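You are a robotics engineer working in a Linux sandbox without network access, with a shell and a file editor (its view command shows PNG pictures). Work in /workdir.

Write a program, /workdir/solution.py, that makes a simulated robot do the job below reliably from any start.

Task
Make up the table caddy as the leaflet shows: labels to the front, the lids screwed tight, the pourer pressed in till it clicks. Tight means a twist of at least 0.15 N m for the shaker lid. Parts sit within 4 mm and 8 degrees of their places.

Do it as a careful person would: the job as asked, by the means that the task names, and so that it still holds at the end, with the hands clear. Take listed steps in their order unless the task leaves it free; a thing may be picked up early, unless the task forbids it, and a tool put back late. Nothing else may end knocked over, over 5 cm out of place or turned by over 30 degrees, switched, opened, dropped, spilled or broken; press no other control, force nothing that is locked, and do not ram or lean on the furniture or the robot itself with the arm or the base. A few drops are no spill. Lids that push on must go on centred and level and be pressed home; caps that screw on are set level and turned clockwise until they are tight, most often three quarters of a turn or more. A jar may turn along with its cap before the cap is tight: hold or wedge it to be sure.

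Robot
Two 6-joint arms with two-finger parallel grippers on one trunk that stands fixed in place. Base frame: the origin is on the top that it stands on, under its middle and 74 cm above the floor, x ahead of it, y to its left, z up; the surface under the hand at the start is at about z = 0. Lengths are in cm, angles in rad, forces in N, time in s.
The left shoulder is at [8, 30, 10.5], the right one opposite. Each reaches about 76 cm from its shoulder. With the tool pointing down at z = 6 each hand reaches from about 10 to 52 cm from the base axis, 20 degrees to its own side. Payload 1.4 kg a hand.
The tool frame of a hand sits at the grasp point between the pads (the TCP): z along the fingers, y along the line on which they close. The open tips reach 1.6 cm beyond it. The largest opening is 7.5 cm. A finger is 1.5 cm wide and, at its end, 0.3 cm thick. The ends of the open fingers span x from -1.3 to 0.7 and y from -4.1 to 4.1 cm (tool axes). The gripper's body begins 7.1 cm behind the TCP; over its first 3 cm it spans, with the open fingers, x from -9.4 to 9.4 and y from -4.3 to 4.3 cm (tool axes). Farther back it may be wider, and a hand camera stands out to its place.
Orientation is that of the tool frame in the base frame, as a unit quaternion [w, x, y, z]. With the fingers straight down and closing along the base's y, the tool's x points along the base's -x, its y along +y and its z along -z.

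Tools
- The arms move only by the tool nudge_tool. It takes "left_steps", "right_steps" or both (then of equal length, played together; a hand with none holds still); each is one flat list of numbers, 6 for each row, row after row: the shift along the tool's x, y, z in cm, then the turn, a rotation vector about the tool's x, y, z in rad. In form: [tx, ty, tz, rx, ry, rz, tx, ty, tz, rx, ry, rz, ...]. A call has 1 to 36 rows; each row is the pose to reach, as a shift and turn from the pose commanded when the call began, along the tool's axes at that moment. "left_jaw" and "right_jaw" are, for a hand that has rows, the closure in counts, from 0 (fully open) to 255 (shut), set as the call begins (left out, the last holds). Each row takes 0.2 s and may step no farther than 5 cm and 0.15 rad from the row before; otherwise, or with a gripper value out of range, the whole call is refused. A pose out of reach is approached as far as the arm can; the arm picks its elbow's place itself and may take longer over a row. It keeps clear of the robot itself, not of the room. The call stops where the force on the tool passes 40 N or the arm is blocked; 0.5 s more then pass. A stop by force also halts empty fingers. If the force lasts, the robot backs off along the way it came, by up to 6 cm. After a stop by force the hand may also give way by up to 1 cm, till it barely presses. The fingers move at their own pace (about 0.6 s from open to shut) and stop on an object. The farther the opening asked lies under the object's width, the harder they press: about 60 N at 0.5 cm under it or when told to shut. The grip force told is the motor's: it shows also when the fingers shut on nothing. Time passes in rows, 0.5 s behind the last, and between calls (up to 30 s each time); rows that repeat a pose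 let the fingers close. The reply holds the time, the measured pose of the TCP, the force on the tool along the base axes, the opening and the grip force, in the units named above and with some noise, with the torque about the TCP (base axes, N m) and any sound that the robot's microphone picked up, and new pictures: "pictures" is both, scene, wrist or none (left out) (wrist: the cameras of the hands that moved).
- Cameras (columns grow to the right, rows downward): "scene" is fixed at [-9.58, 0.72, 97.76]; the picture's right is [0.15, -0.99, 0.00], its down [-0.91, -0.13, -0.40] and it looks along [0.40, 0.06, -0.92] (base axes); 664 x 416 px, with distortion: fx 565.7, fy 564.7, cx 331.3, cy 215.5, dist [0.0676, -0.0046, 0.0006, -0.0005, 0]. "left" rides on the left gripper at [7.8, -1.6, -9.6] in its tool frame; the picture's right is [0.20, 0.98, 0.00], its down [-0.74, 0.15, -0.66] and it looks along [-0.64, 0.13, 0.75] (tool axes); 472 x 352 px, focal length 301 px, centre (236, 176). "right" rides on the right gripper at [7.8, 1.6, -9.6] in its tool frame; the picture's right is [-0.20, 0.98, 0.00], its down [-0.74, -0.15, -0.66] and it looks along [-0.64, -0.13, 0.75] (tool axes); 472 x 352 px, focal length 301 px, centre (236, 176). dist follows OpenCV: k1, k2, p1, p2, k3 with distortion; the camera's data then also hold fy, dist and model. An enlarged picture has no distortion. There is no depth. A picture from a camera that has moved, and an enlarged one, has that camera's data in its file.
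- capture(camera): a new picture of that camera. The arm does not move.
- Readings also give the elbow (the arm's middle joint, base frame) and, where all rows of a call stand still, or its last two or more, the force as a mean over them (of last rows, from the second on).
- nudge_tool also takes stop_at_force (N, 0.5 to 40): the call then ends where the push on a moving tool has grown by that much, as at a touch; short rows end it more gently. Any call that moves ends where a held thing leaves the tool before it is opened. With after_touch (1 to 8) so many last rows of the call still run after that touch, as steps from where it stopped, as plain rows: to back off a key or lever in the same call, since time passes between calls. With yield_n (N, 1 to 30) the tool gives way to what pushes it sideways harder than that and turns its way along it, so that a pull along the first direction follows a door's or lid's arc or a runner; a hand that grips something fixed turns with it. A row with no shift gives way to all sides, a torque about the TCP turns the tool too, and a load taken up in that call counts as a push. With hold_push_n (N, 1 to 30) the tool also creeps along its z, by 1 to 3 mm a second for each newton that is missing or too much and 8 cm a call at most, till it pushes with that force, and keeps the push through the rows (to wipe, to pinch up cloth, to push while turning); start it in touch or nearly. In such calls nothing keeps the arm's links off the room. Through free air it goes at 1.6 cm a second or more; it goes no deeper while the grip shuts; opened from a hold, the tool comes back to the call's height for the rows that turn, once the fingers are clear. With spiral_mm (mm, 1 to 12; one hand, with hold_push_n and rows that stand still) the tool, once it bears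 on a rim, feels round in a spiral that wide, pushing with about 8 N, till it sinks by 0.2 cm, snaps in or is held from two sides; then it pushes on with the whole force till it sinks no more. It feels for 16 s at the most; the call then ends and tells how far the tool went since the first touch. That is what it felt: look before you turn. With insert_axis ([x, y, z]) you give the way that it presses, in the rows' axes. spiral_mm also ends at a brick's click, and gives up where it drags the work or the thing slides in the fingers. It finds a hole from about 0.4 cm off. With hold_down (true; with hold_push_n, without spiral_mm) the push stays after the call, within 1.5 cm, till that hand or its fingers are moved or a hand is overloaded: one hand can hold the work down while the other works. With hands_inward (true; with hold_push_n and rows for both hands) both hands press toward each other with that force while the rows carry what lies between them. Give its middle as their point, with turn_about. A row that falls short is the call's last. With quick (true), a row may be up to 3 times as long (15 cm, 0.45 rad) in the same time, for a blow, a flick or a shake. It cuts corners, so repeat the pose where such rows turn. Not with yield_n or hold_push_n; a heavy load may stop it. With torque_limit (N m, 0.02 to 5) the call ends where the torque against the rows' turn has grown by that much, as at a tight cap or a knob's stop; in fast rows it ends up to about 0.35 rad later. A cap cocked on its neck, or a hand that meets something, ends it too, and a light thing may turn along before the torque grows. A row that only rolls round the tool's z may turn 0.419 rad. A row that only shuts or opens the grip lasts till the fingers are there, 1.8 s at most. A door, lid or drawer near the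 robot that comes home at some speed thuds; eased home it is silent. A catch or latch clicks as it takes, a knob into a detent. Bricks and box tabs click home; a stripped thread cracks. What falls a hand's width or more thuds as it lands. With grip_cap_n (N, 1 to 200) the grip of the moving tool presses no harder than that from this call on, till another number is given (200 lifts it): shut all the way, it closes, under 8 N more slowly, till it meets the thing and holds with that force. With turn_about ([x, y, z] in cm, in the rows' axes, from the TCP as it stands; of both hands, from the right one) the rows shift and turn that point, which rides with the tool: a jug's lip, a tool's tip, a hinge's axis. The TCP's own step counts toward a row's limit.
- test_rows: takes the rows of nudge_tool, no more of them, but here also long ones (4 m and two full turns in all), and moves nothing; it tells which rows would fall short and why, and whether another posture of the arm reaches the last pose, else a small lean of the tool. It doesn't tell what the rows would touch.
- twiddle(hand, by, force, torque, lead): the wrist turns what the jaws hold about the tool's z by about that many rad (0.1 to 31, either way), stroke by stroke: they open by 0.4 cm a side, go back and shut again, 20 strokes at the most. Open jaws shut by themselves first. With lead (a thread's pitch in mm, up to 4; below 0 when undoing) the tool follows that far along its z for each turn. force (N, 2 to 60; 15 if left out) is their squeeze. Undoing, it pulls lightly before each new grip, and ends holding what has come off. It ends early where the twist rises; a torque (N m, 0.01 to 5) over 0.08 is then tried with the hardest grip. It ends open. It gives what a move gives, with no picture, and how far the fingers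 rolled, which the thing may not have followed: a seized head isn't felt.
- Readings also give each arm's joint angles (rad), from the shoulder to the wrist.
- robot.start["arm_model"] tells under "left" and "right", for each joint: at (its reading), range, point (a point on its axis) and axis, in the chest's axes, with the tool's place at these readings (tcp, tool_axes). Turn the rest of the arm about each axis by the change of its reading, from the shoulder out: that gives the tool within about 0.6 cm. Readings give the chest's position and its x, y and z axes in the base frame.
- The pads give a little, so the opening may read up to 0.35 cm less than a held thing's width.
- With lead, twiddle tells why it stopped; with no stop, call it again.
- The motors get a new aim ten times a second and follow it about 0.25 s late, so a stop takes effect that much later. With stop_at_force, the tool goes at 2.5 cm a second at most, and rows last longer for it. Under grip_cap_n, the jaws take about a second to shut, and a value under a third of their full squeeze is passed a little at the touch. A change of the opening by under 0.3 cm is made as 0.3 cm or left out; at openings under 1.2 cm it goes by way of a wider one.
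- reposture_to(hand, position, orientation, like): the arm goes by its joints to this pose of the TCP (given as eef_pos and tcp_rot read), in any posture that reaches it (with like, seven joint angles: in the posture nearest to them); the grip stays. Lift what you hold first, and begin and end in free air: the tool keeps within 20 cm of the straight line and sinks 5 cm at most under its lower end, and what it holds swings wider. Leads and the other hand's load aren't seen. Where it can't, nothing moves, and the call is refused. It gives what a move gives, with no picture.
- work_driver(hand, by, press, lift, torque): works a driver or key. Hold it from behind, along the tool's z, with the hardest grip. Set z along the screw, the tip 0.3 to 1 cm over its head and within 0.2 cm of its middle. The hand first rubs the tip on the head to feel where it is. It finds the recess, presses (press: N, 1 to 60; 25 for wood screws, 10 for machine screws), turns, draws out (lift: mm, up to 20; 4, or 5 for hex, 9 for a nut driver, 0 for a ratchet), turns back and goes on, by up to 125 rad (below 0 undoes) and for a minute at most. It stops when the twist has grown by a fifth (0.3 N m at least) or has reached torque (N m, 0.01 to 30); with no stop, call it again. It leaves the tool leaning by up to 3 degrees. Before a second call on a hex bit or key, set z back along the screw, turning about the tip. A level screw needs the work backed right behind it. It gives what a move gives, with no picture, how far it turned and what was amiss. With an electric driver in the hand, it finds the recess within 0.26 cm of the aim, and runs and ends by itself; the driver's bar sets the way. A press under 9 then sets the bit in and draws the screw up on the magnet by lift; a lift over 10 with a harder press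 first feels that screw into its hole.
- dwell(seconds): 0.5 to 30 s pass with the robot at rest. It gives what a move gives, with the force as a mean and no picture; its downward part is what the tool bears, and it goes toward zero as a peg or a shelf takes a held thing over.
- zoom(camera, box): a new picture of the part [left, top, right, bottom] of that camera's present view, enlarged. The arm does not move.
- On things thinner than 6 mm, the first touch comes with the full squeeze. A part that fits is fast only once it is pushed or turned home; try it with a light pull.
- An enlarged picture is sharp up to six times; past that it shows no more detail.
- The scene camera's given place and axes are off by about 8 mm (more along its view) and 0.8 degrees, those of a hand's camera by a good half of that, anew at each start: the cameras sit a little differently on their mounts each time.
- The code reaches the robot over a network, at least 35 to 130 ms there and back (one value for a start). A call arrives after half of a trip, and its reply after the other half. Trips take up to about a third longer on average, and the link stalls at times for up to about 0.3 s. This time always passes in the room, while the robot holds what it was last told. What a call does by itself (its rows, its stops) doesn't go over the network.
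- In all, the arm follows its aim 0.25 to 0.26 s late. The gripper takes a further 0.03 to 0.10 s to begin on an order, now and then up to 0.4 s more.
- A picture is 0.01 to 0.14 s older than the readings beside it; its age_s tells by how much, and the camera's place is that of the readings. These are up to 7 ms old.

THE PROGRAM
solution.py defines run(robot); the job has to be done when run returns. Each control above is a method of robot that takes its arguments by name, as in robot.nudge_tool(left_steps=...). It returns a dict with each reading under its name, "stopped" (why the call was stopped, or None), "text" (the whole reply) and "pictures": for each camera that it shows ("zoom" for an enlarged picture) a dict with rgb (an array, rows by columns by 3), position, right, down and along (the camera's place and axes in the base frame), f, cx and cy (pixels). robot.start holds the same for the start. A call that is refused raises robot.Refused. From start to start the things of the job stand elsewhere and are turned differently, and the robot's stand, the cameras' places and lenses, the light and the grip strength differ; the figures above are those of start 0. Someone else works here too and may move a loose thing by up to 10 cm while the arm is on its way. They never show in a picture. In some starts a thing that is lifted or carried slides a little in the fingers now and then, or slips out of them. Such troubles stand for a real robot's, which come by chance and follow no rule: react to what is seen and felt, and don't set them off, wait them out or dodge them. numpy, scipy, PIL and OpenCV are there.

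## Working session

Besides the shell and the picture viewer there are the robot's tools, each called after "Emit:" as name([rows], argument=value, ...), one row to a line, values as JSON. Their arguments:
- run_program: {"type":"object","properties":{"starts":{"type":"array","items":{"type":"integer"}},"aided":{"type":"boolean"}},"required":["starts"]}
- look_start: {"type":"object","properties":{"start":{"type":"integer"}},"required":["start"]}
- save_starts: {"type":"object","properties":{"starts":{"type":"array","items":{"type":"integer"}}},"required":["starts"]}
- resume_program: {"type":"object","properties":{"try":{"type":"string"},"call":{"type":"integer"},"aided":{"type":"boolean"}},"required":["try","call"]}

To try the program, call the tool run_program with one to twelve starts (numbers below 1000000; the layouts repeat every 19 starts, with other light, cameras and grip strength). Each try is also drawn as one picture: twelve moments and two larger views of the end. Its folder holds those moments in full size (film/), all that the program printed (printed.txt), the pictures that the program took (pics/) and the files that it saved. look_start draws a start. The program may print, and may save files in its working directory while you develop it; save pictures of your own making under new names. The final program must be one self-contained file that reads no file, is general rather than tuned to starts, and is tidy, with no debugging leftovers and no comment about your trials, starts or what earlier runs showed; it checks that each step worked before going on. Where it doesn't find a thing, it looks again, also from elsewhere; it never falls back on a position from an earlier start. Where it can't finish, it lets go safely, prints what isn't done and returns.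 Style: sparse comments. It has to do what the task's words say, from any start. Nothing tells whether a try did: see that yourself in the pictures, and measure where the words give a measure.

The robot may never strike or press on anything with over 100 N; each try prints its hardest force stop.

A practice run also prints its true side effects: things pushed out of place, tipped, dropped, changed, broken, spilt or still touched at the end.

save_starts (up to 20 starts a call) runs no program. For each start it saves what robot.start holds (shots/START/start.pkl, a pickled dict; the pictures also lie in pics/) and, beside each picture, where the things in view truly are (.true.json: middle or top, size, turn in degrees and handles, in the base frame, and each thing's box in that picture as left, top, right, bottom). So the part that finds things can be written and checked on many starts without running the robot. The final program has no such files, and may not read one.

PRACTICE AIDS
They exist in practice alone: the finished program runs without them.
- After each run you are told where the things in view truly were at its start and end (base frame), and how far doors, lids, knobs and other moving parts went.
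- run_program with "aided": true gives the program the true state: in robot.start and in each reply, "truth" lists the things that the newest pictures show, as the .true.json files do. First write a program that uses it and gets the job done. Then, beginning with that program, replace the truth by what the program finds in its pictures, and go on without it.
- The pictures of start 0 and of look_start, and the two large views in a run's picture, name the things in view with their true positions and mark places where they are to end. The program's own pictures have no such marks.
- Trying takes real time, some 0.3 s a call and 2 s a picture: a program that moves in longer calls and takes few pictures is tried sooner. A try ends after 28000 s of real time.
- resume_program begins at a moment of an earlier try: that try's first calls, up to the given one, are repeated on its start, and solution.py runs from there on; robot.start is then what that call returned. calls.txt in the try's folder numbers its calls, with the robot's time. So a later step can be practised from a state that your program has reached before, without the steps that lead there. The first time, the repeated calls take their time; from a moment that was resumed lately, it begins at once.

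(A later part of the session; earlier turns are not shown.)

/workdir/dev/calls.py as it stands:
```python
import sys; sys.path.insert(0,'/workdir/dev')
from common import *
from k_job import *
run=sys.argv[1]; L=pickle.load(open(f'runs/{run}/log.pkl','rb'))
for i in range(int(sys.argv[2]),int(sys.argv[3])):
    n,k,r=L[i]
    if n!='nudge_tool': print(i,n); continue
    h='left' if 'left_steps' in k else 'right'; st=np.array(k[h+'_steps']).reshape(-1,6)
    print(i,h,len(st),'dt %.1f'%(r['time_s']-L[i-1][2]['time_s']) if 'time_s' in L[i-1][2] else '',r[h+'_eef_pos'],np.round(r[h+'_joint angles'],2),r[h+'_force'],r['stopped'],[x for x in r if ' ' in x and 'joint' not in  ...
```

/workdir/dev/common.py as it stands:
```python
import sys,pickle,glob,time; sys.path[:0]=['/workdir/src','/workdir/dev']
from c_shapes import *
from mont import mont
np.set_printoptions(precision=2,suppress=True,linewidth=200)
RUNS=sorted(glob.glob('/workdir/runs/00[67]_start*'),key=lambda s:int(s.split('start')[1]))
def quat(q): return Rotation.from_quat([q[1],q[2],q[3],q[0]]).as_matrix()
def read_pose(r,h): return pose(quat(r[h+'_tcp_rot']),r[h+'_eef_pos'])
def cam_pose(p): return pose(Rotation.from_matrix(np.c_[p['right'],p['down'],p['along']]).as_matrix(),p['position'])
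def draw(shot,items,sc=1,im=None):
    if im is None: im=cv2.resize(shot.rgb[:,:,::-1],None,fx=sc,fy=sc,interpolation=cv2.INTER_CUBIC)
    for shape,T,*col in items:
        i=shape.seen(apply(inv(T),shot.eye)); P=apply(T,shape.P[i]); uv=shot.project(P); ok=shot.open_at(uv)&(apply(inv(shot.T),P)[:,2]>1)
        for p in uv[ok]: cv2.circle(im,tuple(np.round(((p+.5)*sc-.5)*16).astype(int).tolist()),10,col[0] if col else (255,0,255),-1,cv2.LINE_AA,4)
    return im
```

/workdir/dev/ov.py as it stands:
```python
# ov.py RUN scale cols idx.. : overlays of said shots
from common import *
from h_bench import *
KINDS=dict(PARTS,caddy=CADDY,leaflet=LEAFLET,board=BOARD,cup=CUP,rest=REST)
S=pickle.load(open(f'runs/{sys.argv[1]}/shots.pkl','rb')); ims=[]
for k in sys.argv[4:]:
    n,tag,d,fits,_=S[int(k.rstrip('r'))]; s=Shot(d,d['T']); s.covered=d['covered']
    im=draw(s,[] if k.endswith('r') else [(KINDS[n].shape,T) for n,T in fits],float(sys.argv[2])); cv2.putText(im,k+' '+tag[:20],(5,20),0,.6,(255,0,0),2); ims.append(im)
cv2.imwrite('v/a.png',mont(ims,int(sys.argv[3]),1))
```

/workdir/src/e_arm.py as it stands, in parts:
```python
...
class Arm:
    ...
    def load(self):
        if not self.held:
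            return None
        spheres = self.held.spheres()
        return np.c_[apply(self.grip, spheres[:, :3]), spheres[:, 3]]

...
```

```bash
cd /workdir && export OMP_NUM_THREADS=1; python - <<'E'
import pickle,numpy as np
L=pickle.load(open('runs/024_start21/log.pkl','rb'))
for i in list(range(76,92))+list(range(486,494))+list(range(517,523)):
    n,k,r=L[i]
    if n!='nudge_tool': print(i,n); continue
    h='left' if 'left_steps' in k else 'right'
    t=[(t['name'][:6],t['centre'],t['yaw'],t['tilt']) for t in r.get('truth') or [] if 'size' in t and ('cheese' if i<100 else 'cruet') in t['name']]
    print(i,h,len(k[h+'_steps'])//6,r[h+'_eef_pos'],r[h+'_opening'],r[h+'_grip_force'],(r['stopped'] or '')[:60],r.get('heard'),t)
E
grep -n "lean\|posted" runs/024_start3[01]/lines.txt | cut -c1-220; grep -v "^[0-9]*    " runs/024_start24/lines.txt | tail -30 | cut -c1-200
```

```text
76 capture
77 left 3 [37.69, 52.61, 11.81] 6.18 0.0  None [('cheese', [37.6, 54.3, 4.9], -8.0, 0)]
78 left 2 [37.72, 52.6, 11.24] 6.18 0.0  None [('cheese', [37.6, 54.3, 4.9], -8.0, 0)]
79 left 2 [37.68, 52.62, 11.19] 6.18 0.0  None [('cheese', [37.6, 54.3, 4.9], -8.0, 0)]
80 left 9 [37.91, 54.14, 5.89] 6.18 0.0  None [('cheese', [37.6, 54.3, 4.9], -8.0, 0)]
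81 left 2 [37.82, 54.28, 5.64] 6.18 0.0  None [('cheese', [37.6, 54.3, 4.9], -8.0, 0)]
82 left 4 [37.89, 54.3, 5.65] 4.56 51.8  None [('cheese', [37.6, 54.3, 4.9], -8.0, 0)]
83 left 8 [37.75, 54.1, 9.3] 4.56 51.5  None [('cheese', [37.4, 54.2, 8.5], -8.0, 1)]
84 capture
85 left 20 [39.19, 47.07, 10.64] 0.0 39.4 stopped in row 6 (left hand): the held thing left the tool;  None [('cheese', [39.0, 52.4, 4.9], -15.0, 0)]
86 left 10 [39.28, 47.18, 25.29] 0.0 39.6  None [('cheese', [39.0, 52.4, 4.9], -15.0, 0)]
87 left 4 [39.28, 47.14, 25.45] 0.0 39.4  None [('cheese', [39.0, 52.4, 4.9], -15.0, 0)]
88 left 9 [28.45, 38.4, 15.49] 0.0 39.6  None [('cheese', [39.0, 52.4, 4.9], -15.0, 0)]
89 capture
90 left 10 [35.57, 36.81, 13.36] 0.0 39.7  None [('cheese', [39.0, 52.4, 4.9], -15.0, 0)]
91 capture
486 right 2 [42.83, -17.72, 13.88] 6.19 0.1  None [('oil cr', [43.3, -16.9, 7.1], 156.0, 0)]
487 right 8 [43.39, -16.22, 9.37] 6.19 0.0  None [('oil cr', [43.3, -16.9, 7.1], 156.0, 0)]
488 right 2 [43.35, -16.23, 8.72] 6.19 0.1  None [('oil cr', [43.3, -16.9, 7.1], 156.0, 0)]
489 right 4 [43.34, -16.24, 8.73] 4.58 51.7  None [('oil cr', [43.3, -16.9, 7.1], 156.0, 0)]
490 right 9 [43.33, -16.27, 12.89] 4.58 51.6  None [('oil cr', [43.2, -17.0, 11.2], 156.0, 0)]
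491 capture
492 right 21 [23.33, 8.65, 10.29] 4.56 51.8  None [('oil cr', [24.1, 7.1, 7.0], 170.0, 5)]
493 capture
517 left 2 [24.13, 7.73, 7.44] 6.23 0.1  None [('oil cr', [24.3, 7.4, 6.3], 171.0, 0)]
518 left 4 [24.14, 7.73, 7.41] 4.6 51.7  None [('oil cr', [24.3, 7.4, 6.3], 171.0, 0)]
519 left 8 [24.34, 7.69, 12.0] 2.34 52.0 stopped in row 8 (left hand): the held thing left the tool;  None [('oil cr', [24.6, 6.5, 6.4], 177.0, 3)]
520 left 9 [24.26, 7.89, 24.49] 2.35 52.3  None [('oil cr', [24.8, 6.1, 19.0], 178.0, 9)]
521 left 4 [24.25, 7.89, 24.5] 2.35 52.5  None [('oil cr', [24.8, 6.1, 19.1], 178.0, 9)]
522 left 35 [27.33, 30.73, 11.86] 2.34 52.1  None [('oil cr', [29.5, 25.8, 9.5], 40.0, 76)]
runs/024_start30/lines.txt:316:671    lean 0.4 0.77 F [0.4, 0.5, -0.2] Mz 0.0 op 5.5 #99 sign d[-0.19  0.06 -0.14] t1/0 y-0 faced
runs/024_start30/lines.txt:317:676    lean 0.0 0.74 F [0.1, -0.4, -0.4] Mz 0.0 op 5.5 #100 sign d[-0.25  0.03 -0.12] t0/1 y-0 faced
runs/024_start30/lines.txt:320:685  posted sign d[-0.2  -0.12 -0.13] t1/2 y-0 faced [-0.21 -0.05 -0.11]
runs/024_start31/lines.txt:324:690    lean 0.2 0.70 F [-1.0, -1.8, -1.2] Mz 0.01 op 5.5 #102 sign d[-0.12  0.2  -0.08] t0/1 y0 faced
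runs/024_start31/lines.txt:327:700  posted sign d[-0.01  0.03 -0.18] t1/0 y1 faced [-0.17  0.02 -0.15]
424   ! stopped in row 24 (left hand): the torque grew by the amount asked; the commanded pose is now the measured one
448  capped lid d[ 0.11  0.03 -0.21] t1/0 y0 oregano d[ 0.23  0.13 -0.1 ] t3/0 y0 faced [-0.01 -0.03  6.9 ]
snap 6 call 448
452  leg oil d[0.07 0.19 0.  ] t0/0 y-0 faced right tilt -30 w4.6 cost 1.7 final
497  pocketed oil d[0.02 0.08 0.  ] t0/0 y0 faced
snap 7 call 497
501  leg pourer d[0.03 0.14 0.03] t90/90 y0 right tilt 60 w0.7 cost 21.0 [22.4   0.83  1.23]
528  leg pourer d[ 0.02 -0.12  0.03] t90/90 y0 left tilt -90 w2.5 cost 4.5 final
545   spot:1912 < <lambda>:1998 < poise:1775 < plug:1998 < persist:2075
snap trouble546 call 545
566   caddy at 0.83 314 [ 0.12  0.08 -0.06] #78 caddy d[ 0.18  0.14 -0.28] t0/0 y0
580  leg pourer d[ 0.1  -0.1   0.03] t90/90 y0 left tilt -90 w2.5 cost 4.9 final
593   spot:1912 < <lambda>:1998 < poise:1775 < plug:1998 < persist:2075
snap trouble594 call 593
615   caddy at 0.85 284 [-0.11  0.03 -0.05] #86 caddy d[ 0.06  0.18 -0.28] t0/0 y0
639  leg pourer d[ 0.06 -0.09  0.03] t90/90 y0 right tilt 60 w2.5 cost 6.0 final
652   poise:1784 < plug:1998 < persist:2075
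snap trouble653 call 652
663   caddy at 0.83 298 [ 0.05  0.03 -0.04] #95 caddy d[ 0.11  0.21 -0.26] t0/0 y0
677  leg pourer d[ 0.03 -0.08  0.03] t90/90 y0 left tilt -90 w2.5 cost 4.7 final
689   spot:1912 < <lambda>:1998 < poise:1775 < plug:1998 < persist:2075
snap trouble690 call 689
709   caddy at 0.82 297 [-0.09 -0.09 -0.38] #103 caddy d[ 0.04  0.12 -0.61] t0/0 y0
723  leg pourer d[ 0.1  -0.09  0.03] t90/90 y0 left tilt -90 w2.5 cost 5.7 final
739   spot:1912 < <lambda>:1998 < poise:1775 < plug:1998 < persist:2075
snap trouble740 call 739
760   caddy at 0.82 297 [ 0.1  -0.06 -0.35] #111 caddy d[ 0.14  0.07 -0.58] t0/0 y0
774  leg pourer d[ 0.07 -0.11  0.03] t90/90 y0 right tilt 60 w2.5 cost 7.5 final
789   poise:1784 < plug:1998 < persist:2075
snap trouble790 call 789
```

```bash
cd /workdir && export OMP_NUM_THREADS=1; awk '$1>=497 && $1<=790' runs/024_start24/lines.txt | grep -v "measure\|marks" | cut -c1-210 | head -75
```

```text
497  pocketed oil d[0.02 0.08 0.  ] t0/0 y0 faced
501  leg pourer d[0.03 0.14 0.03] t90/90 y0 right tilt 60 w0.7 cost 21.0 [22.4   0.83  1.23]
504    pregrasp 0.81 0.54 110 [ 0.05  0.02 -0.28] #68 pourer d[ 0.07  0.14 -0.24] t90/90 y0
510    shut F [0.2, 0.4, 0.1] Mz 0.0 op 0.57 err [-0.04 -0.04 -0.08] 0.3
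512    hold 0.44 0.07 20 [-0.07  0.04 -0.04 -0.04 -1.05 -0.06] #69 pourer d[ 0.09  0.04 -0.28] t90/90 y0
514    hold 0.45 0.08 20 [-0.07  0.05 -0.02 -0.06 -1.23 -0.1 ] #70 pourer d[ 0.16  0.02 -0.26] t91/90 y0
514    poise F [-1.2, -0.9, -0.1] Mz 0.01 op 0.57 err [-0.18 -0.23 -0.16] 0.4
517    hold 0.46 0.08 20 [-0.07  0.05 -0.01 -0.06 -1.32 -0.09] #71 pourer d[ 0.2  -0.04 -0.24] t91/90 y0
517    poise F [-0.7, -1.3, -0.4] Mz -0.02 op 0.57 err [-0.04  0.01  0.08] 0.1
519    lower F [-0.3, -0.2, 0.0] Mz 0.0 op 0.57 err [-0.07  0.02  0.06] 0.1
520    lower F [0.1, 0.6, 0.5] Mz 0.0 op 0.57 err [-0.07 -0.05  0.01] 0.3
521    lower F [-0.1, -0.4, 2.7] Mz -0.02 op 0.57 err [-0.07 -0.04  0.34] 0.5
528  leg pourer d[ 0.02 -0.12  0.03] t90/90 y0 left tilt -90 w2.5 cost 4.5 final
532    pregrasp 0.77 0.42 123 [ 0.08  0.1  -0.06] #74 pourer d[ 0.09 -0.02 -0.04] t90/90 y0
541    shut F [-0.5, 0.6, -0.1] Mz 0.02 op 2.33 err [0.   0.01 0.17] 0.1
543    hold 0.72 0.42 81 [-0.02 -0.02  0.02  0.    0.21 -0.14] #75 pourer d[ 0.05 -0.05  0.03] t91/90 y0
545    hold 0.67 0.23 76 [-0.02 -0.02  0.02  0.01  0.33  0.73] #76 BAD pourer d[ 0.3   0.21 -0.22] t1/2 y0
545    spot 0.31 31 [ 0.08  0.15 -0.01] #77 oil d[ 0.1   0.24 -0.01] t0/0 y0 faced
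545   spot:1912 < <lambda>:1998 < poise:1775 < plug:1998 < persist:2075
549    lower F [0.8, -1.5, 0.0] Mz 0.02 op 2.31 err [-0.06 -0.03  0.09] 0.1
550    lower F [1.0, -0.2, 0.9] Mz 0.05 op 2.31 err [-0.05  0.1   0.05] 0.2
551    lower F [-0.4, 1.7, -0.5] Mz 0.0 op 2.31 err [ 0.05 -0.04 -0.07] 0.3
552    lower F [-2.2, 2.8, -1.6] Mz 0.03 op 2.31 err [ 0.01  0.05 -0.04] 0.2
553    lower F [-0.2, 0.6, 0.0] Mz -0.03 op 2.31 err [-0.05 -0.1   0.03] 0.2
554    lower F [1.4, -0.4, 0.5] Mz 0.0 op 2.31 err [-0.09  0.06 -0.03] 0.2
555    lower F [-0.8, 1.2, -0.3] Mz -0.01 op 2.31 err [ 0.05 -0.01  0.17] 0.3
556    lower F [-0.7, 0.2, 0.0] Mz 0.01 op 2.31 err [ 0.09 -0.01 -0.02] 0.4
557    lower F [0.2, -0.4, 1.0] Mz -0.01 op 2.31 err [-0.02 -0.01  0.  ] 0.3
558    lower F [0.7, -1.4, 3.6] Mz -0.04 op 2.31 err [ 0.03 -0.06  0.15] 0.1
559    lower F [-0.1, -2.2, 7.9] Mz 0.02 op 2.31 err [ 0.05 -0.04  0.5 ] 0.2
566   caddy at 0.83 314 [ 0.12  0.08 -0.06] #78 caddy d[ 0.18  0.14 -0.28] t0/0 y0
576    seek pourer 0.82 0.72 405 0.52 [23.  1.  1.]
580  leg pourer d[ 0.1  -0.1   0.03] t90/90 y0 left tilt -90 w2.5 cost 4.9 final
584    pregrasp 0.76 0.38 123 [-0.01  0.05 -0.07] #82 pourer d[ 0.09 -0.05 -0.05] t90/90 y0
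589    shut F [-1.4, 1.2, -0.3] Mz 0.04 op 2.31 err [ 0.02  0.1  -0.13] 0.1
591    hold 0.68 0.37 75 [-0.   -0.01 -0.15  0.    0.36 -0.17] #83 pourer d[0.23 0.02 0.01] t91/90 y0
593    hold 0.64 0.25 73 [ 0.   -0.03 -0.    0.01  0.46  0.68] #84 BAD pourer d[ 0.35  0.25 -0.27] t1/1 y0
593    spot 0.32 30 [ 0.04  0.07 -0.01] #85 oil d[ 0.17  0.24 -0.01] t0/0 y-0 faced
593   spot:1912 < <lambda>:1998 < poise:1775 < plug:1998 < persist:2075
598    lower F [0.1, -0.8, 1.1] Mz -0.01 op 2.31 err [ 0.02 -0.02 -0.06] 0.3
599    lower F [1.3, -0.4, 0.6] Mz 0.02 op 2.31 err [-0.02  0.04  0.01] 0.1
600    lower F [0.3, -0.1, -0.4] Mz 0.01 op 2.31 err [ 0.08 -0.07  0.17] 0.3
601    lower F [0.4, -0.9, -0.1] Mz 0.01 op 2.31 err [-0.01  0.06 -0.03] 0.3
602    lower F [-0.3, 0.3, 0.7] Mz 0.02 op 2.31 err [-0.05  0.12  0.06] 0.2
603    lower F [-0.4, 0.2, 0.8] Mz 0.01 op 2.31 err [ 0.07 -0.08  0.14] 0.2
604    lower F [0.8, -2.3, 0.2] Mz 0.01 op 2.31 err [ 0.01 -0.03 -0.08] 0.2
605    lower F [-1.0, 0.8, 0.0] Mz 0.0 op 2.31 err [-0.03  0.11 -0.06] 0.4
606    lower F [0.8, -1.7, 0.2] Mz -0.03 op 2.31 err [ 0.03 -0.22  0.14] 0.3
607    lower F [0.3, -1.0, 3.9] Mz 0.0 op 2.31 err [ 0.02 -0.1   0.26] 0.3
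608    lower F [1.6, -2.4, 7.3] Mz 0.04 op 2.31 err [ 0.04 -0.1   0.62] 0.3
615   caddy at 0.85 284 [-0.11  0.03 -0.05] #86 caddy d[ 0.06  0.18 -0.28] t0/0 y0
625    seek pourer 0.84 0.73 406 0.55 [23.  1.  1.]
635    seek pourer 0.83 0.74 410 0.47 [23.  1.  1.]
639  leg pourer d[ 0.06 -0.09  0.03] t90/90 y0 right tilt 60 w2.5 cost 6.0 final
642    pregrasp 0.77 0.45 132 [ 0.    0.07 -0.18] #91 pourer d[ 0.07 -0.01 -0.16] t90/90 y0
648    shut F [0.4, 0.1, 0.7] Mz -0.01 op 2.33 err [-0.01 -0.01 -0.07] 0.2
650    hold 0.79 0.71 86 [-0.04  0.08 -0.11  0.02 -0.37  0.06] #92 pourer d[ 0.16  0.05 -0.26] t90/90 y0
652    hold 0.78 0.52 88 [ 0.09  0.04 -0.1   0.07 -0.    0.14] #93 pourer d[ 0.27 -0.02 -0.26] t0/1 y0
652    spot 0.75 54 [ 0.04 -0.19 -0.01] #94 oil d[ 0.08  0.   -0.01] t0/0 y0 faced
652    poise F [-0.2, 0.6, -0.6] Mz -0.04 op 2.33 err [-0.35  0.51 -0.08] 0.4
652   poise:1784 < plug:1998 < persist:2075
657    lower F [0.4, 0.7, 0.9] Mz 0.01 op 2.33 err [0.22 0.23 0.37] 0.7
663   caddy at 0.83 298 [ 0.05  0.03 -0.04] #95 caddy d[ 0.11  0.21 -0.26] t0/0 y0
673    seek pourer 0.84 0.74 407 0.49 [24.  1.  1.]
677  leg pourer d[ 0.03 -0.08  0.03] t90/90 y0 left tilt -90 w2.5 cost 4.7 final
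681    pregrasp 0.75 0.37 123 [ 0.03  0.08 -0.11] #99 pourer d[ 0.08  0.01 -0.09] t90/90 y0
685    shut F [0.1, -0.1, 1.1] Mz 0.0 op 2.33 err [ 0.06 -0.   -0.1 ] 0.3
687    hold 0.71 0.45 74 [ 0.05  0.   -0.11 -0.    1.06 -0.13] #100 pourer d[ 0.18 -0.03 -0.07] t91/91 y0
689    hold 0.65 0.24 75 [ 0.01 -0.03 -0.02  0.02 -0.15  0.86] #101 BAD pourer d[ 0.38  0.22 -0.18] t1/1 y0
689    spot 0.32 29 [ 0.08  0.03 -0.03] #102 oil d[ 0.16  0.26 -0.03] t0/0 y0 faced
689   spot:1912 < <lambda>:1998 < poise:1775 < plug:1998 < persist:2075
693    lower F [0.7, -0.8, -0.5] Mz 0.02 op 2.33 err [ 0.14 -0.14  0.2 ] 0.2
694    lower F [-0.1, -0.9, 0.1] Mz 0.02 op 2.33 err [-0.12  0.15 -0.23] 0.6
695    lower F [0.4, -0.4, 0.1] Mz 0.0 op 2.33 err [-0.03  0.02  0.14] 0.2
696    lower F [1.5, -0.6, 0.4] Mz -0.02 op 2.33 err [ 0.07 -0.09  0.12] 0.5
```

```bash
cd /workdir && export OMP_NUM_THREADS=1; python dev/ov.py 024_start24 1.0 3 76 77 77r 93 94 94r; cat src/c_shapes.py | sed -n 1,178p
```

```text
from b_vision import *  # BUILD


# ---------------------------------------------------------------- the things

POCKETS = {"cheese": 11.7, "chilli": 3.9, "oregano": -3.9, "oil": -11.7}
POCKET_X, POCKET_HALF, CADDY_FLOOR, CADDY_TOP = -1.39, 2.47, 0.75, 3.05
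SLOT = np.array([3.76, 0.0, 4.55])
BOARD_TOP, POCKET_FLOOR = 0.8, 1.0


@dataclass(eq=False)
class Solid:
    """A box whose upright edges may be rounded."""
    T: np.ndarray
    half: np.ndarray
    corner: float = 0.0

    def distance(self, P):
        d = np.abs(P) - self.half
        side = d[..., :2] + self.corner
        side = norm(np.maximum(side, 0), axis=-1) + np.minimum(side.max(-1), 0) - self.corner
        return np.hypot(np.maximum(side, 0), np.maximum(d[..., 2], 0)) + np.minimum(np.maximum(side, d[..., 2]), 0)


def slab(lo, hi, corner=0.0, T=np.eye(4)):
    return Solid(T @ shift(np.add(lo, hi) / 2), np.subtract(hi, lo) / 2, corner)


def post(half, z0, z1, corner=None):
    return slab((-half, -half, z0), (half, half, z1), half if corner is None else corner)


@dataclass(eq=False)
class Kind:
    """How a thing looks and what room it takes. Its frame lies in its underside, with the front toward -x."""
    shape: Shape
    solids: list
    height: float = 0.0
    round: bool = False
    sides: int = 2
    weight: float = 0.0
    rests: list = ()  # the ways in which it may rest: how it is turned, and how high a stand lifts it

    def __post_init__(self):
        self.middle = self.heart = np.array([0.0, 0.0, self.height / 2])
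        self.corners = np.concatenate([apply(s.T, loft([(z, s.half[0], s.corner) for z in (-s.half[2], s.half[2])], 16)
                                             if s.corner else block(-s.half, s.half)) for s in self.solids])
        self.symmetries = spin(2, np.linspace(0, 2 * np.pi, 360 if self.round else self.sides, endpoint=False))
        self.radius = norm(self.corners - self.middle, axis=1).max()

    def coloured(self, corners, blob):
        """Notes the convex part that has the thing's colour, as points with outward normals as long as their areas."""
        hull, random = ConvexHull(corners), np.random.default_rng(0)
        triangles = corners[hull.simplices]
        areas = np.cumsum(norm(np.cross(triangles[:, 1] - triangles[:, 0], triangles[:, 2] - triangles[:, 0]), axis=1))
        i = np.searchsorted(areas, (np.arange(120) + 0.5) / 120 * areas[-1])
        P = (random.dirichlet((1, 1, 1), 120)[..., None] * triangles[i]).sum(1)
        self.skin, self.heart, self.blob = np.c_[P, hull.equations[i, :3] * hull.area / 120], corners.mean(0), blob
        return self

    def seated(self, T, floors):
        """The like pose in which it rests level on one of the floors, if that is near."""
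        up = T[2, :3]
        for R, lift in self.rests:
            flat = np.r_[unit(up[:2]) * norm(R[2, :2]), R[2, 2]] if self.round else R[2]
            for want in flat @ rot(2, np.arange(4) * np.pi / 2):
                if abs(abs(want[2]) - 0.5) > 0.49 and up @ want > np.cos(0.1):
                    S = T @ shift(self.heart) @ twist(np.r_[0, 0, 0, np.cross(want, up)]) @ shift(-self.heart)
                    drops = apply(S, self.corners)[:, 2].min() - np.array(floors) - lift
                    if np.abs(drops).min() < 0.8:
                        return shift(-UP * drops[np.abs(drops).argmin()]) @ S
        return None


def rests(tilt, headings, rolls, lift=0.0):
    """Resting turns of a thing tipped by tilt toward each heading and rolled about its own axis; degrees."""
    return [(rot(2, h) @ rot(1, np.radians(tilt)) @ rot(2, r), lift) for h, r in np.radians(grid(headings, rolls))]


def rectangle(x, y, z, dx, dy):
    return [(x - dx, y - dy, z), (x + dx, y - dy, z), (x + dx, y + dy, z), (x - dx, y + dy, z)]


def caddy_kind():
    shape, half, ridge = Shape(0.7), POCKET_HALF, SLOT[2]
    section = [(-5, 0), (-4.96, 3.08), (2.39, 3.03), (2.48, ridge), (5.04, ridge - 0.02), (5, 0)]
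    for x, z in section:
        shape.line([(x, -15.48, z), (x, 15.48, z)], closed=False)
    for y in (-15.48, 15.48):
        shape.line([(x, y, z) for x, z in section])
    for y in POCKETS.values():
        for level in (CADDY_TOP, CADDY_FLOOR):
            shape.line([(x, dy, z - 0.03 * (x - POCKET_X)) for x, dy, z in rectangle(POCKET_X, y, level, half, half)])
        shape.line([(-5.02, y + dy, z) for z, dy, _ in rectangle(1.85, 0, 0, 0.83, 2.62)], facing=(-1, 0, 0),
                   weight=0.5)
    shape.line(rectangle(*SLOT, 0.35, 1.1))
    walls = [-15.4] + sorted(y + s * (half + 0.03) for y in POCKETS.values() for s in (-1, 1)) + [15.4]
    for a, b in zip(walls[::2], walls[1::2]):
        shape.screen(block((-4.9, a, 0), (4.9, b, 2.95)))
    for x0, x1, top in ((-4.9, 4.9, 0.65), (-4.9, POCKET_X - half, 3.05), (POCKET_X + half, 4.9, 2.95), (2.5, 5, 4.5)):
        shape.screen(block((x0, -15.4, 0), (x1, 15.4, top)))
    return Kind(shape, [slab((-5, -15.5, 0), (5, 15.5, CADDY_TOP)), slab((2.4, -15.5, 0), (5, 15.5, ridge))], ridge)


def jar_kind(level, shoulder, neck, foot, lip, height, label, weight):
    contents = loft([(0.38, 2.05, 0.82), (level, 2.05, 0.82)])
    glass = loft([(-0.03, 2.13, 0.82), (0.08, 2.3, 0.85), (shoulder, 2.3, 0.85), (foot, neck + 0.08)])
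    shape = Shape(0.4).body(contents).body(glass, opaque=False, weight=0.5, crease=np.pi)
    shape.body(loft([(foot, neck), (lip, neck)]), opaque=False, weight=0.5, crease=np.pi)
    shape.line(loft([(lip, neck)]), weight=0.4).line(loft([(height - 0.1, neck)]), weight=0.2)
    kind = Kind(shape, [post(2.3, 0, shoulder, 0.8), post(2.2, shoulder, foot), post(neck + 0.1, foot, height)], height,
                sides=4, weight=weight)
    kind.rests = (rests(0, [0], range(0, 90, 15)) + rests(18, range(0, 360, 45), range(0, 88, 22))
                  + rests(90, range(0, 360, 15), [0, 45]))
    kind.neck, kind.label = shape.above(level + 0.9), label
    return kind.coloured(contents, 2.0)


def pourer_kind():
    shape = Shape(0.2).body(loft([(1.32, 1.25), (2.49, 1.25), (2.78, 0.9)]))
    shape.body(loft([(2.78, 0.42), (6.35, 0.19)], 16)).body(loft([(0, 0.65), (1.32, 0.75)]), weight=0.5)
    kind = Kind(shape, [post(0.9, 0, 1.33), post(1.25, 1.33, 2.75), post(0.45, 2.75, 6.4)], 6.4, True)
    kind.rests = rests(0, [0], [0], 0.1) + rests(90, range(0, 360, 15), [0])
    return kind.coloured(loft([(0.1, 0.7), (1.33, 1.25), (2.7, 1.1)]), 1.2)


def lid_kind():
    kind = Kind(Shape(0.3).body(loft([(0, 2.2), (1.44, 2.2), (1.8, 1.8)])), [post(2.2, 0, 1.8)], 1.8, True)
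    kind.rests = rests(0, [0], [0]) + rests(19, range(0, 360, 30), [0])
    return kind.coloured(loft([(1.78, 1.4), (1.8, 1.4)]), 1.4)


def sign_kind():
    kind = boxes_kind(0.4, (0.24, 0.97, 0, 8.9), (0.24, 2.78, 8.9, 14.15))
    kind.shape = Shape(0.4)
    for half, z0, z1 in ((0.97, 0, 9.17), (2.76, 8.87, 14.05)):
        bevelled = [block((-0.24, -half, z0) + cut, (0.24, half, z1) - cut) for cut in 0.08 * (1 - np.eye(3))]
        kind.shape.body(np.concatenate(bevelled), crease=np.pi)
    kind.rests = rests(0, [0], range(-90, 90, 10), 0.5) + rests(90, range(0, 360, 10), [0])
    return kind.coloured(block((-0.24, -2.78, 8.9), (0.24, 2.78, 14.15)), 1.5)


def boxes_kind(step, *boxes):
    shape = Shape(step)
    for x, y, z0, z1 in boxes:
        shape.body(block((-x, -y, z0), (x, y, z1)))
    return Kind(shape, [slab((-x, -y, z0), (x, y, z1)) for x, y, z0, z1 in boxes], boxes[-1][-1])


def leaflet_kind():
    shape, sheet = Shape(1.5), shift((-9.15, 0, 0)) @ spin(1, np.pi / 6)
    shape.line(apply(sheet, [(0, y, z) for z, y, _ in rectangle(15, 0, 0, 14.8, 21)]))
    for z in (13.7, 26.7):
        shape.line(apply(sheet, [(0, -20.2, z), (0, 20.2, z)]), closed=False)
    for y in np.arange(-2, 3) * 10.1:
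        shape.line(apply(sheet, [(0, y, 1), (0, y, 26.7)]), closed=False)
    return Kind(shape, [slab((-0.3, -21, 0), (5, 21, 30.3), T=sheet), slab((0, -21, 0), (9.7, 21, 15))], 26.5)


CADDY, LEAFLET, LID, POURER, SIGN = caddy_kind(), leaflet_kind(), lid_kind(), pourer_kind(), sign_kind()
SHAKER = jar_kind(5.55, 5.96, 1.86, 6.5, 7.88, 8.2, 3.8, 1.4)
CRUET = jar_kind(7.92, 8.5, 1.17, 10.0, 12.25, 12.6, 4.7, 2.3)
REST = boxes_kind(0.5, (2, 3, 0, 0.3), (1.0, 2.0, 0.3, 3.45))
BOARD = boxes_kind(1.0, (12.95, 8.97, 0, BOARD_TOP))
CUP = Kind(Shape(0.3).body(loft([(0, 1.24), (1.5, 1.24)])), [post(1.25, 0, 1.5)], 1.5, True)
CUP_ON_BOARD = (-7.5, -4.5, BOARD_TOP)
PRINT = {"cheese": (2.95, 0.55, -1), "chilli": (2.95, 0.72, 1), "oregano": (3.0, 0.46, 1), "oil": (2.05, 0.95, 1)}


def finger_corners(opening):
    """Corners of convex pieces that enclose the fingers and the palm, in the tool frame."""
    profile = [(1.62, -0.8, 0.3), (-1.5, -3.6, 0.8), (-4.0, -6.3, 1.75), (-6.0, -10.2, 2.7), (-7.2, -10.2, 2.7)]
    pieces = [block((-10, -max(opening / 2 + 2.7, 5.2), -9), (0.9, max(opening / 2 + 2.7, 5.2), -6.5))]
    for s, pair in itertools.product((-1, 1), zip(profile, profile[1:])):
        pieces.append(np.array([(x, s * (opening / 2 + y), z) for z, back, thick in pair
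                                for x in (back, 0.75) for y in (0, thick)]))
    return pieces
```

View /workdir/v/a.png

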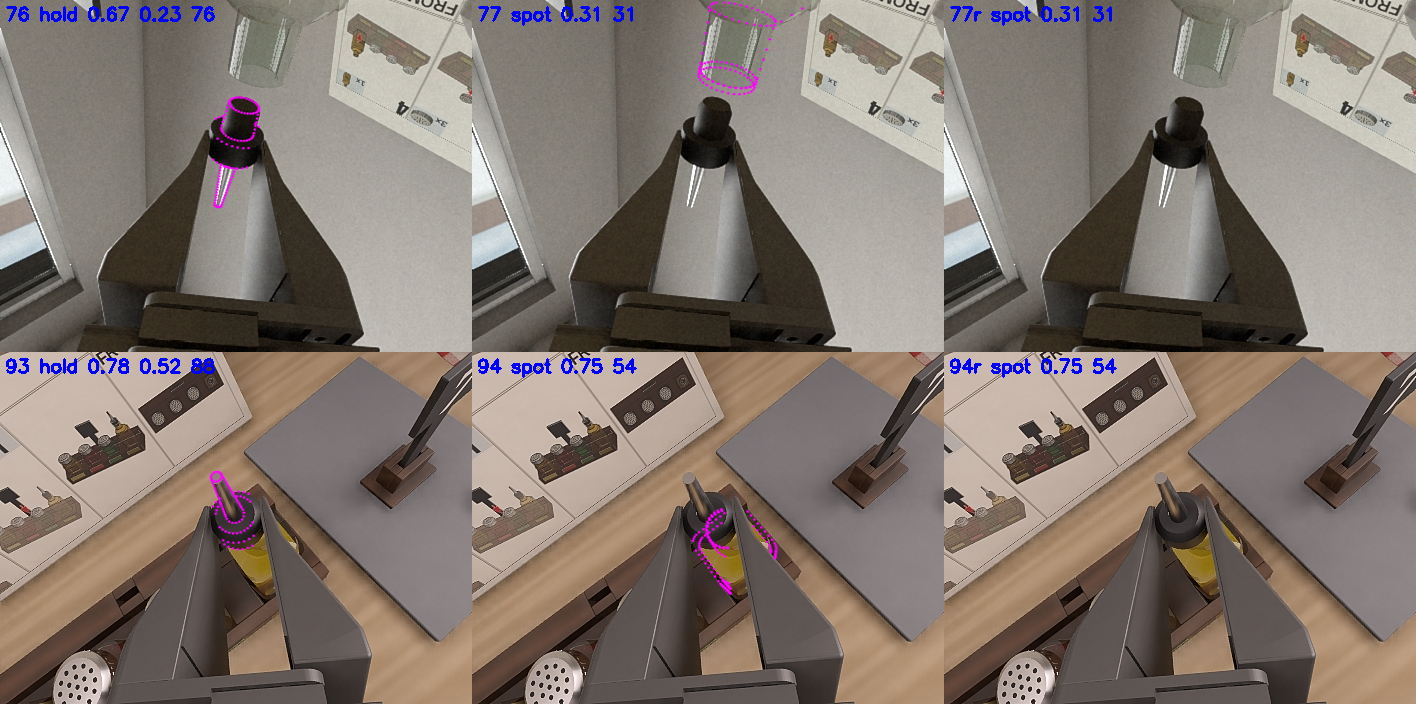

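```bash
cd /workdir && export OMP_NUM_THREADS=1; awk '$1>=490 && $1<=700' runs/024_start21/lines.txt | grep -v "marks\|lower" | cut -c1-200 | head -60; python dev/calls.py 024_start21 600 610
```

```text
491    hold 0.75 0.67 127 [ 0.03  0.    0.03 -0.11  0.32 -0.05] #69 oil d[ 0.27  0.08 -0.14] t1/0 y0 faced
493    hold 0.56 0.55 123 [-0.01  0.   -0.09  0.11 -1.95  0.01] #70 BAD oil d[ 0.02 -0.09  1.4 ] t2/5 y0 faced
493    poise F [1.2, 3.1, -1.0] Mz 0.05 op 4.56 err [0.02 0.09 0.11] 2.1
498    hold 0.56 0.56 127 [ 0.02 -0.    0.03  0.07 -0.46  0.2 ] #71 BAD oil d[ 0.04 -0.03  1.32] t0/3 y-0 faced
498    poise F [-1.5, -1.4, -3.5] Mz -0.01 op 4.56 err [ 0.   -0.04 -0.08] 0.2
506    measure oil 1 0.64 0.57 168 0.46 #72 BAD oil d[-0.01 -0.12  0.  ] t0/0 y89 faced
509    measure oil 2 0.69 0.57 314 0.57 #73 oil d[-0.05 -0.12  0.  ] t0/0 y-1 faced
509  leg oil d[-0.05 -0.12  0.  ] t0/0 y-1 faced left tilt -15 w4.6 cost 0.7 final
513    pregrasp 0.58 0.18 150 [ 0.09 -0.12  0.01] #74 oil d[-0.01 -0.26  0.01] t0/0 y-1 faced
518    shut F [0.1, 0.0, 0.9] Mz 0.05 op 4.6 err [ 0.    0.04 -0.09] 0.2
519   ! stopped in row 8 (left hand): the held thing left the tool; the commanded pose is now the measured one
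519   lift:1747 < fetch:1888 < pocket:1919 < persist:2075
522  lag [-0.01  0.    0.01  0.02  0.1  -0.04]
524  lag [ 0.09 -0.01 -0.06 -0.01 -0.01  0.  ]
526  lag [-0.05  0.01  0.03  0.02  0.02  0.01]
527    seek oil 0.60 0.43 189 0.79 [27. 24.  3.] 0.55 0.37 193 0.83 [27. 22.  2.]
528  lag [ 0.03 -0.01  0.02  0.04  0.08  0.01]
529    measure oil 1 0.34 0.31 143 0.23 #75 BAD oil d[-0.53 -1.04 -1.97] t17/52 y0
530  lag [ 0.04 -0.05 -0.   -0.04 -0.02 -0.02]
531    measure oil 1 0.24 0.21 132 0.23 #76 BAD oil d[ 0.15  1.53 -7.8 ] t0/23 y11
533   travel:928 < take_stance:1044 < survey:1433 < seek:1467 < relocate:1531
539   caddy at 0.75 152 [ 2.2  -0.64 -0.09] #77 BAD caddy d[-0.   -0.5  -0.31] t1/0 y1
541    measure oil 1 0.34 0.39 102 0.00 #78 BAD oil d[ -4.7  -21.46  -0.19] t90/90 y0
549    seek oil 0.49 0.52 192 0.03 [38. 19.  0.] 0.40 0.38 237 0.16 [34. 34.  1.]
560    seek oil 0.71 0.58 430 0.60 [28. 35.  3.] 0.65 0.51 437 0.65 [28. 34.  2.]
563    measure oil 1 0.69 0.55 164 0.73 #79 oil d[-0.12  0.14 -0.02] t90/90 y0
565    measure oil 2 0.70 0.54 294 0.74 #80 oil d[-0.03  0.04 -0.02] t90/90 y0
567    measure oil 1 0.75 0.59 163 0.83 #81 oil d[-0.1   0.06 -0.02] t90/90 y0
569    measure oil 2 0.74 0.57 284 0.81 #82 oil d[-0.04  0.02 -0.02] t90/90 y0 faced
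569  leg oil d[-0.04  0.02 -0.02] t90/90 y0 faced left tilt -75 w4.6 cost 7.9 final
572    pregrasp 0.68 0.71 91 [ 0.01  0.03 -0.23] #83 oil d[-0.03  0.06 -0.26] t90/90 y0 faced
577   grasp:1734 < fetch:1887 < pocket:1919 < persist:2075
580   caddy at 0.79 338 [-0.05  0.46 -0.24] #84 caddy d[-0.01 -0.03 -0.46] t0/0 y-0
582    measure oil 1 0.70 0.60 153 0.62 #85 BAD oil d[ 0.11  0.3  -0.82] t90/90 y0 faced
584    measure oil 2 0.70 0.57 300 0.62 #86 oil d[ 0.05  0.16 -0.02] t90/90 y0 faced
584  leg oil d[ 0.05  0.16 -0.02] t90/90 y0 faced left tilt -75 w4.6 cost 8.5 final
587    pregrasp 0.68 0.67 97 [-0.12  0.03 -0.2 ] #87 oil d[-0.07  0.19 -0.23] t90/90 y0 faced
591   grasp:1734 < fetch:1887 < pocket:1919 < persist:2075
594   caddy at 0.79 307 [ 0.04  0.07 -0.15] #88 caddy d[ 0.02  0.04 -0.38] t0/0 y-0
596    measure oil 1 0.69 0.58 164 0.65 #89 oil d[-0.13 -0.   -0.02] t90/90 y0 faced
598    measure oil 2 0.70 0.56 329 0.66 #90 oil d[-0.18  0.07 -0.02] t90/90 y0 faced
598  leg oil d[-0.18  0.07 -0.02] t90/90 y0 faced left tilt -75 w4.6 cost 8.4 final
601    pregrasp 0.70 0.73 98 [ 0.15  0.05 -0.21] #91 oil d[-0.04  0.12 -0.26] t90/90 y0 faced
607    shut F [0.1, 0.2, 0.3] Mz 0.01 op 4.88 err [-0.11 -0.02  0.18] 0.5
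610   grasp:1740 < fetch:1887 < pocket:1919 < persist:2075
613   caddy at 0.74 303 [-0.01 -0.04  0.08] #92 caddy d[ 0.01 -0.02 -0.14] t1/0 y-0
615    measure oil 1 0.60 0.50 150 0.61 #93 oil d[-0.04  0.05 -0.02] t90/90 y0 faced
617    measure oil 2 0.66 0.54 291 0.58 #94 oil d[-0.17  0.29 -0.02] t90/90 y0 faced
617  leg oil d[-0.17  0.29 -0.02] t90/90 y0 faced left tilt -75 w4.6 cost 10.4 final
620    pregrasp 0.69 0.71 97 [ 0.13 -0.2  -0.19] #95 oil d[-0.04  0.08 -0.23] t90/90 y0 faced
626    shut F [1.0, 0.4, 2.7] Mz -0.05 op 4.9 err [-0.18 -0.09  0.15] 0.5
629   grasp:1740 < fetch:1887 < pocket:1919 < persist:2075
600 left 17 dt 4.2 [35.37, 40.41, 8.94] [-0.48  0.53  0.    1.38  1.46  1.32  0.1 ] [-2.7, -1.6, -0.4] None []
601 capture
602 left 2  [35.53, 40.46, 8.75] [-0.48  0.55  0.    1.37  1.46  1.32  0.1 ] [-0.4, -0.3, -0.5] None []
603 left 2 dt 1.2 [35.32, 40.08, 8.44] [-0.48  0.55  0.    1.38  1.47  1.32  0.11] [-3.5, -1.7, -1.5] None []
604 left 6 dt 1.9 [35.24, 39.38, 4.78] [-0.46  0.55  0.    1.52  1.31  1.32  0.12] [0.2, -0.8, -0.4] None []
605 left 2 dt 1.0 [34.97, 38.95, 4.56] [-0.46  0.55  0.    1.54  1.3   1.31  0.13] [-2.2, -1.5, -0.5] None []
606 left 2 dt 1.1 [34.92, 38.72, 4.64] [-0.45  0.55  0.    1.54  1.31  1.31  0.13] [-0.9, 0.1, -0.5] None []
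607 left 4 dt 1.6 [34.81, 38.75, 4.78] [-0.45  0.55  0.    1.54  1.32  1.32  0.13] [0.1, 0.2, 0.3] None ['left_mean force', 'right_mean force']
608 left 2 dt 1.1 [34.89, 39.0, 4.82] [-0.46  0.55  0.    1.53  1.32  1.32  0.12] [1.2, 0.7, -1.2] None []
609 left 4 dt 1.7 [34.96, 39.07, 4.83] [-0.46  0.55  0.    1.53  1.32  1.32  0.13] [-0.3, 0.0, 0.0] None ['left_mean force', 'right_mean force']
```

```bash
cd /workdir && cat src/a_geom.py | sed -n 60,163p; cat src/f_calib.py
```

```text
def adjoint(T):
    """Carries a small shift and turn from the frame T into the frame that T is given in."""
    R = T[:3, :3]
    return np.block([[R, np.cross(T[:3, 3], R.T).T], [np.zeros((3, 3)), R]])


def apply(T, P):
    """Points P (n, 3) or (3,) carried by one pose or by a stack of poses."""
    P = np.asarray(P, float)
    if P.ndim == 1:
        return T[..., :3, :3] @ P + T[..., :3, 3]
    return P @ np.swapaxes(T[..., :3, :3], -1, -2) + T[..., None, :3, 3]


def unit(v):
    return v / (norm(v, axis=-1, keepdims=True) + 1e-12)


def apart(A, B):
    """Distance and angle between two poses."""
    x = untwist(inv(A) @ B)
    return norm(x[..., :3], axis=-1), norm(x[..., 3:], axis=-1)


def between(A, B, fractions):
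    return A @ twist(np.outer(fractions, untwist(inv(A) @ B)))


def grid(*axes):
    return np.array(list(itertools.product(*axes)), float)


def wrap(angle, period=2 * np.pi):
    return (angle + period / 2) % period - period / 2


# ---------------------------------------------------------------- kinematics

SIDES = {"left": 1.0, "right": -1.0}
AXES = (2, 1, 1, 1, 0, 2)
LINKS = np.array([[0, 0, 0], [2, 0, 10.5], [0, 0, 26.4], [24.5, 0, 6], [0, 0, -7.4], [0, 0, 0]], float)
FLANGE = pose(np.diag([-1.0, 1.0, -1.0]), (-4.4, 0.0, -16.63))
LOWER = np.array([-2.2, -1.45, -1.15, -3.05, -1.45, -2.03])
UPPER = np.array([2.2, 2.0, 1.42, -0.05, 1.45, 2.03])


def forward(q):
    """Tool pose, joint points and joint axes in the frame of the arm's foot."""
    R = np.broadcast_to(np.eye(3), q.shape[:-1] + (3, 3))
    p, points, axes = np.zeros(q.shape[:-1] + (3,)), [], []
    for i in range(6):
        p = p + R @ LINKS[i]
        points.append(p)
        axes.append(R[..., AXES[i]])
        R = R @ rot(AXES[i], q[..., i])
    return pose(R, p) @ FLANGE, np.stack(points, -2), np.stack(axes, -2)


def backward(T):
    """Elbow-up joint angles for a tool pose; NaN where it is out of reach."""
    W = T @ inv(FLANGE)
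    p = W[..., :3, 3]
    turn = np.arctan2(p[..., 1], p[..., 0])
    N = rot(2, -turn) @ W[..., :3, :3]
    pitch = np.arctan2(N[..., 0, 2], N[..., 2, 2])
    r = np.hypot(p[..., 0], p[..., 1]) - LINKS[4, 2] * np.sin(pitch) - LINKS[1, 0]
    z = p[..., 2] - LINKS[4, 2] * np.cos(pitch) - LINKS[1, 2]
    upper, fore = norm(LINKS[2]), norm(LINKS[3])
    with np.errstate(invalid="ignore"):
        bend = np.arccos((r * r + z * z - upper ** 2 - fore ** 2) / (2 * upper * fore))
    shoulder = np.arctan2(r, z) - np.arctan2(fore * np.sin(bend), upper + fore * np.cos(bend))
    elbow = bend - np.arctan2(LINKS[3, 0], LINKS[3, 2])
    return np.stack([turn, shoulder, elbow, pitch - shoulder - elbow,
                     -np.arcsin(np.clip(N[..., 1, 2], -1, 1)), np.arctan2(N[..., 1, 0], N[..., 1, 1])], -1)


def gravity_torques(q):
    T, p, axes = forward(q)
    centres = np.stack([p[..., 1, :], (p[..., 1, :] + p[..., 2, :]) / 2, (p[..., 2, :] + p[..., 3, :]) / 2,
                        p[..., 4, :], p[..., 5, :], apply(T, (-4.0, 0.0, -10.0))], -2)
    weight = 0.0981 * np.array([0.2, 1.47, 1.0, 0.47, 0.4, 0.9])[:, None]
    beyond = np.cumsum((weight * centres)[..., ::-1, :], -2)[..., ::-1, :] - np.cumsum(weight[::-1], 0)[::-1] * p
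    return (np.cross(beyond, -UP) * axes).sum(-1)


def room_to_limits(q):
    return np.nan_to_num(np.minimum(q - LOWER, UPPER - q).min(-1), nan=-1.0)


def hand_spheres(side, opening):
    """Spheres (x, y, z, radius) that fill the fingers, the gripper's body and the camera, in the tool frame."""
    profile = [(1.45, -0.8, 0.3), (0.7, -1.5, 0.4), (0.0, -2.1, 0.5), (-1.0, -3.0, 0.7), (-2.0, -4.0, 1.0),
               (-3.0, -5.1, 1.35), (-4.0, -6.3, 1.7), (-5.0, -8.0, 2.15), (-6.3, -10.3, 2.7)]
    out = []
    for z, back, thick in profile:
        r = thick / 2
        for x in np.linspace(back + r, 0.75 - r, int((0.75 - back) / (0.9 + r)) + 2):
            out += [(x, s * (opening / 2 + r), z, r) for s in (-1, 1)]
    out += [(x, y, -7.9, 1.35) for x in (-8.9, -6.7, -4.4, -2.3, -0.5) for y in (-3.4, -1.1, 1.1, 3.4)]
    out += [(-4.4, 0, -11, 3.3), (-4.4, 0, -14, 3.3), (-8.4, 0, -10.3, 1.8), (8.5, -1.7 * side, -10.5, 2.2)]
    out += [(x, -0.17 * (x + 1.5) * side, -11.8 + 0.1 * x, 0.9) for x in (0.0, 1.7, 3.4, 5.1)]
    return np.array(out)
from e_arm import *  # BUILD


# ---------------------------------------------------------------- calibration on the caddy

def screen_off(shot, things):
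    shot.screens = [(thing, thing.T, faces) for thing in things for faces in thing.kind.shape.bodies]
    return shot


def find_caddy(shot):
    places = grid(np.arange(24, 46, 0.6), np.arange(-22, 27, 0.6), (-0.08, 0, 0.08))
    poses = pose(rot(2, places[:, 2]), places * (1, 1, 0))
    score = sum(edge_scores(CADDY.shape, part, shot, 4, 200)[0] for part in (poses, shift((0, 0, 2)) @ poses))
    fits = [lock_on_caddy(shot, poses[i], 0.06) for i in distinct(places, score, 2.5, 5)]
    return max(fits, key=lambda fit: fit.score * fit.support)


def lock_on_caddy(shot, T, reach):
    starts = sweep(CADDY.shape, T, shot, reach) if reach else [T]
    fits = [fit_edges(CADDY.shape, start, [shot], stiffness(2, 2, 2, 0.1, 0.1, 0.1)) for start in starts]
    return max(fits, key=lambda fit: fit.score * fit.support)


class Calibration:
    """Finds the caddy's place and both arms' errors from how the caddy appears in their pictures."""

    def __init__(self, arms, caddy):
        self.arms, self.caddy, self.sightings = arms, caddy, {arm: [] for arm in arms}
        self.place = np.r_[caddy.T[:2, 3], 0.0]

    def add(self, shot, fit):
        if fit.amount < 60 or fit.support < 0.6:
            return False
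        doubt = np.linalg.inv(fit.info + 1e-3 * np.eye(6)) + np.linalg.inv(stiffness(0.03, 0.03, 0.03, 1e-3, 4e-3, 1e-3))
        self.sightings[shot.arm].append((shot.q, shot.way, inv(shot.T) @ fit.T, np.linalg.cholesky(np.linalg.inv(doubt)).T))
        return True

    def misses(self, arm, X):
        q, way, seen, weight = (np.array(part) for part in zip(*self.sightings[arm]))
        caddy, errors = pose(rot(2, X[:, 2]), X[:, :3] * (1, 1, 0))[:, None], X[:, None, 3:]
        return (weight @ untwist(inv(caddy) @ arm.tool(q, way, errors) @ arm.mount(errors) @ seen)[..., None])[..., 0]

    def update(self):
        n = len(ERROR_MEAN)
        mean, hold = np.r_[self.place, ERROR_MEAN, ERROR_MEAN], 1 / np.r_[5, 5, 0.05, ERROR_SPREAD, ERROR_SPREAD] ** 2
        x = np.concatenate([self.place] + [arm.errors for arm in self.arms])
        for scale in (100, 30, 10, 5, 5):
            H, g = np.diag(hold), hold * (x - mean)
            for k, arm in enumerate(self.arms):
                if self.sightings[arm]:
                    own = np.r_[0:3, 3 + n * k:3 + n * (k + 1)]
                    r = self.misses(arm, x[own] + 1e-5 * np.eye(n + 4, n + 3, -1))
                    r = (r / np.sqrt(1 + (r[0] ** 2).sum(1, keepdims=True) / scale ** 2)).reshape(n + 4, -1)
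                    J = (r[1:] - r[0]) / 1e-5
                    H[np.ix_(own, own)] += J @ J.T
                    g[own] += J @ r[0]
            x = x - np.linalg.solve(H, g)
        self.place, self.caddy.T = x[:3], pose(rot(2, x[2]), (x[0], x[1], 0))
        for arm, errors in zip(self.arms, x[3:].reshape(2, n)):
            arm.errors = errors

    def good(self, arm):
        if not self.sightings[arm]:
            return 0
        return int((norm(self.misses(arm, np.r_[self.place, arm.errors][None])[0], axis=1) < 6).sum())
```

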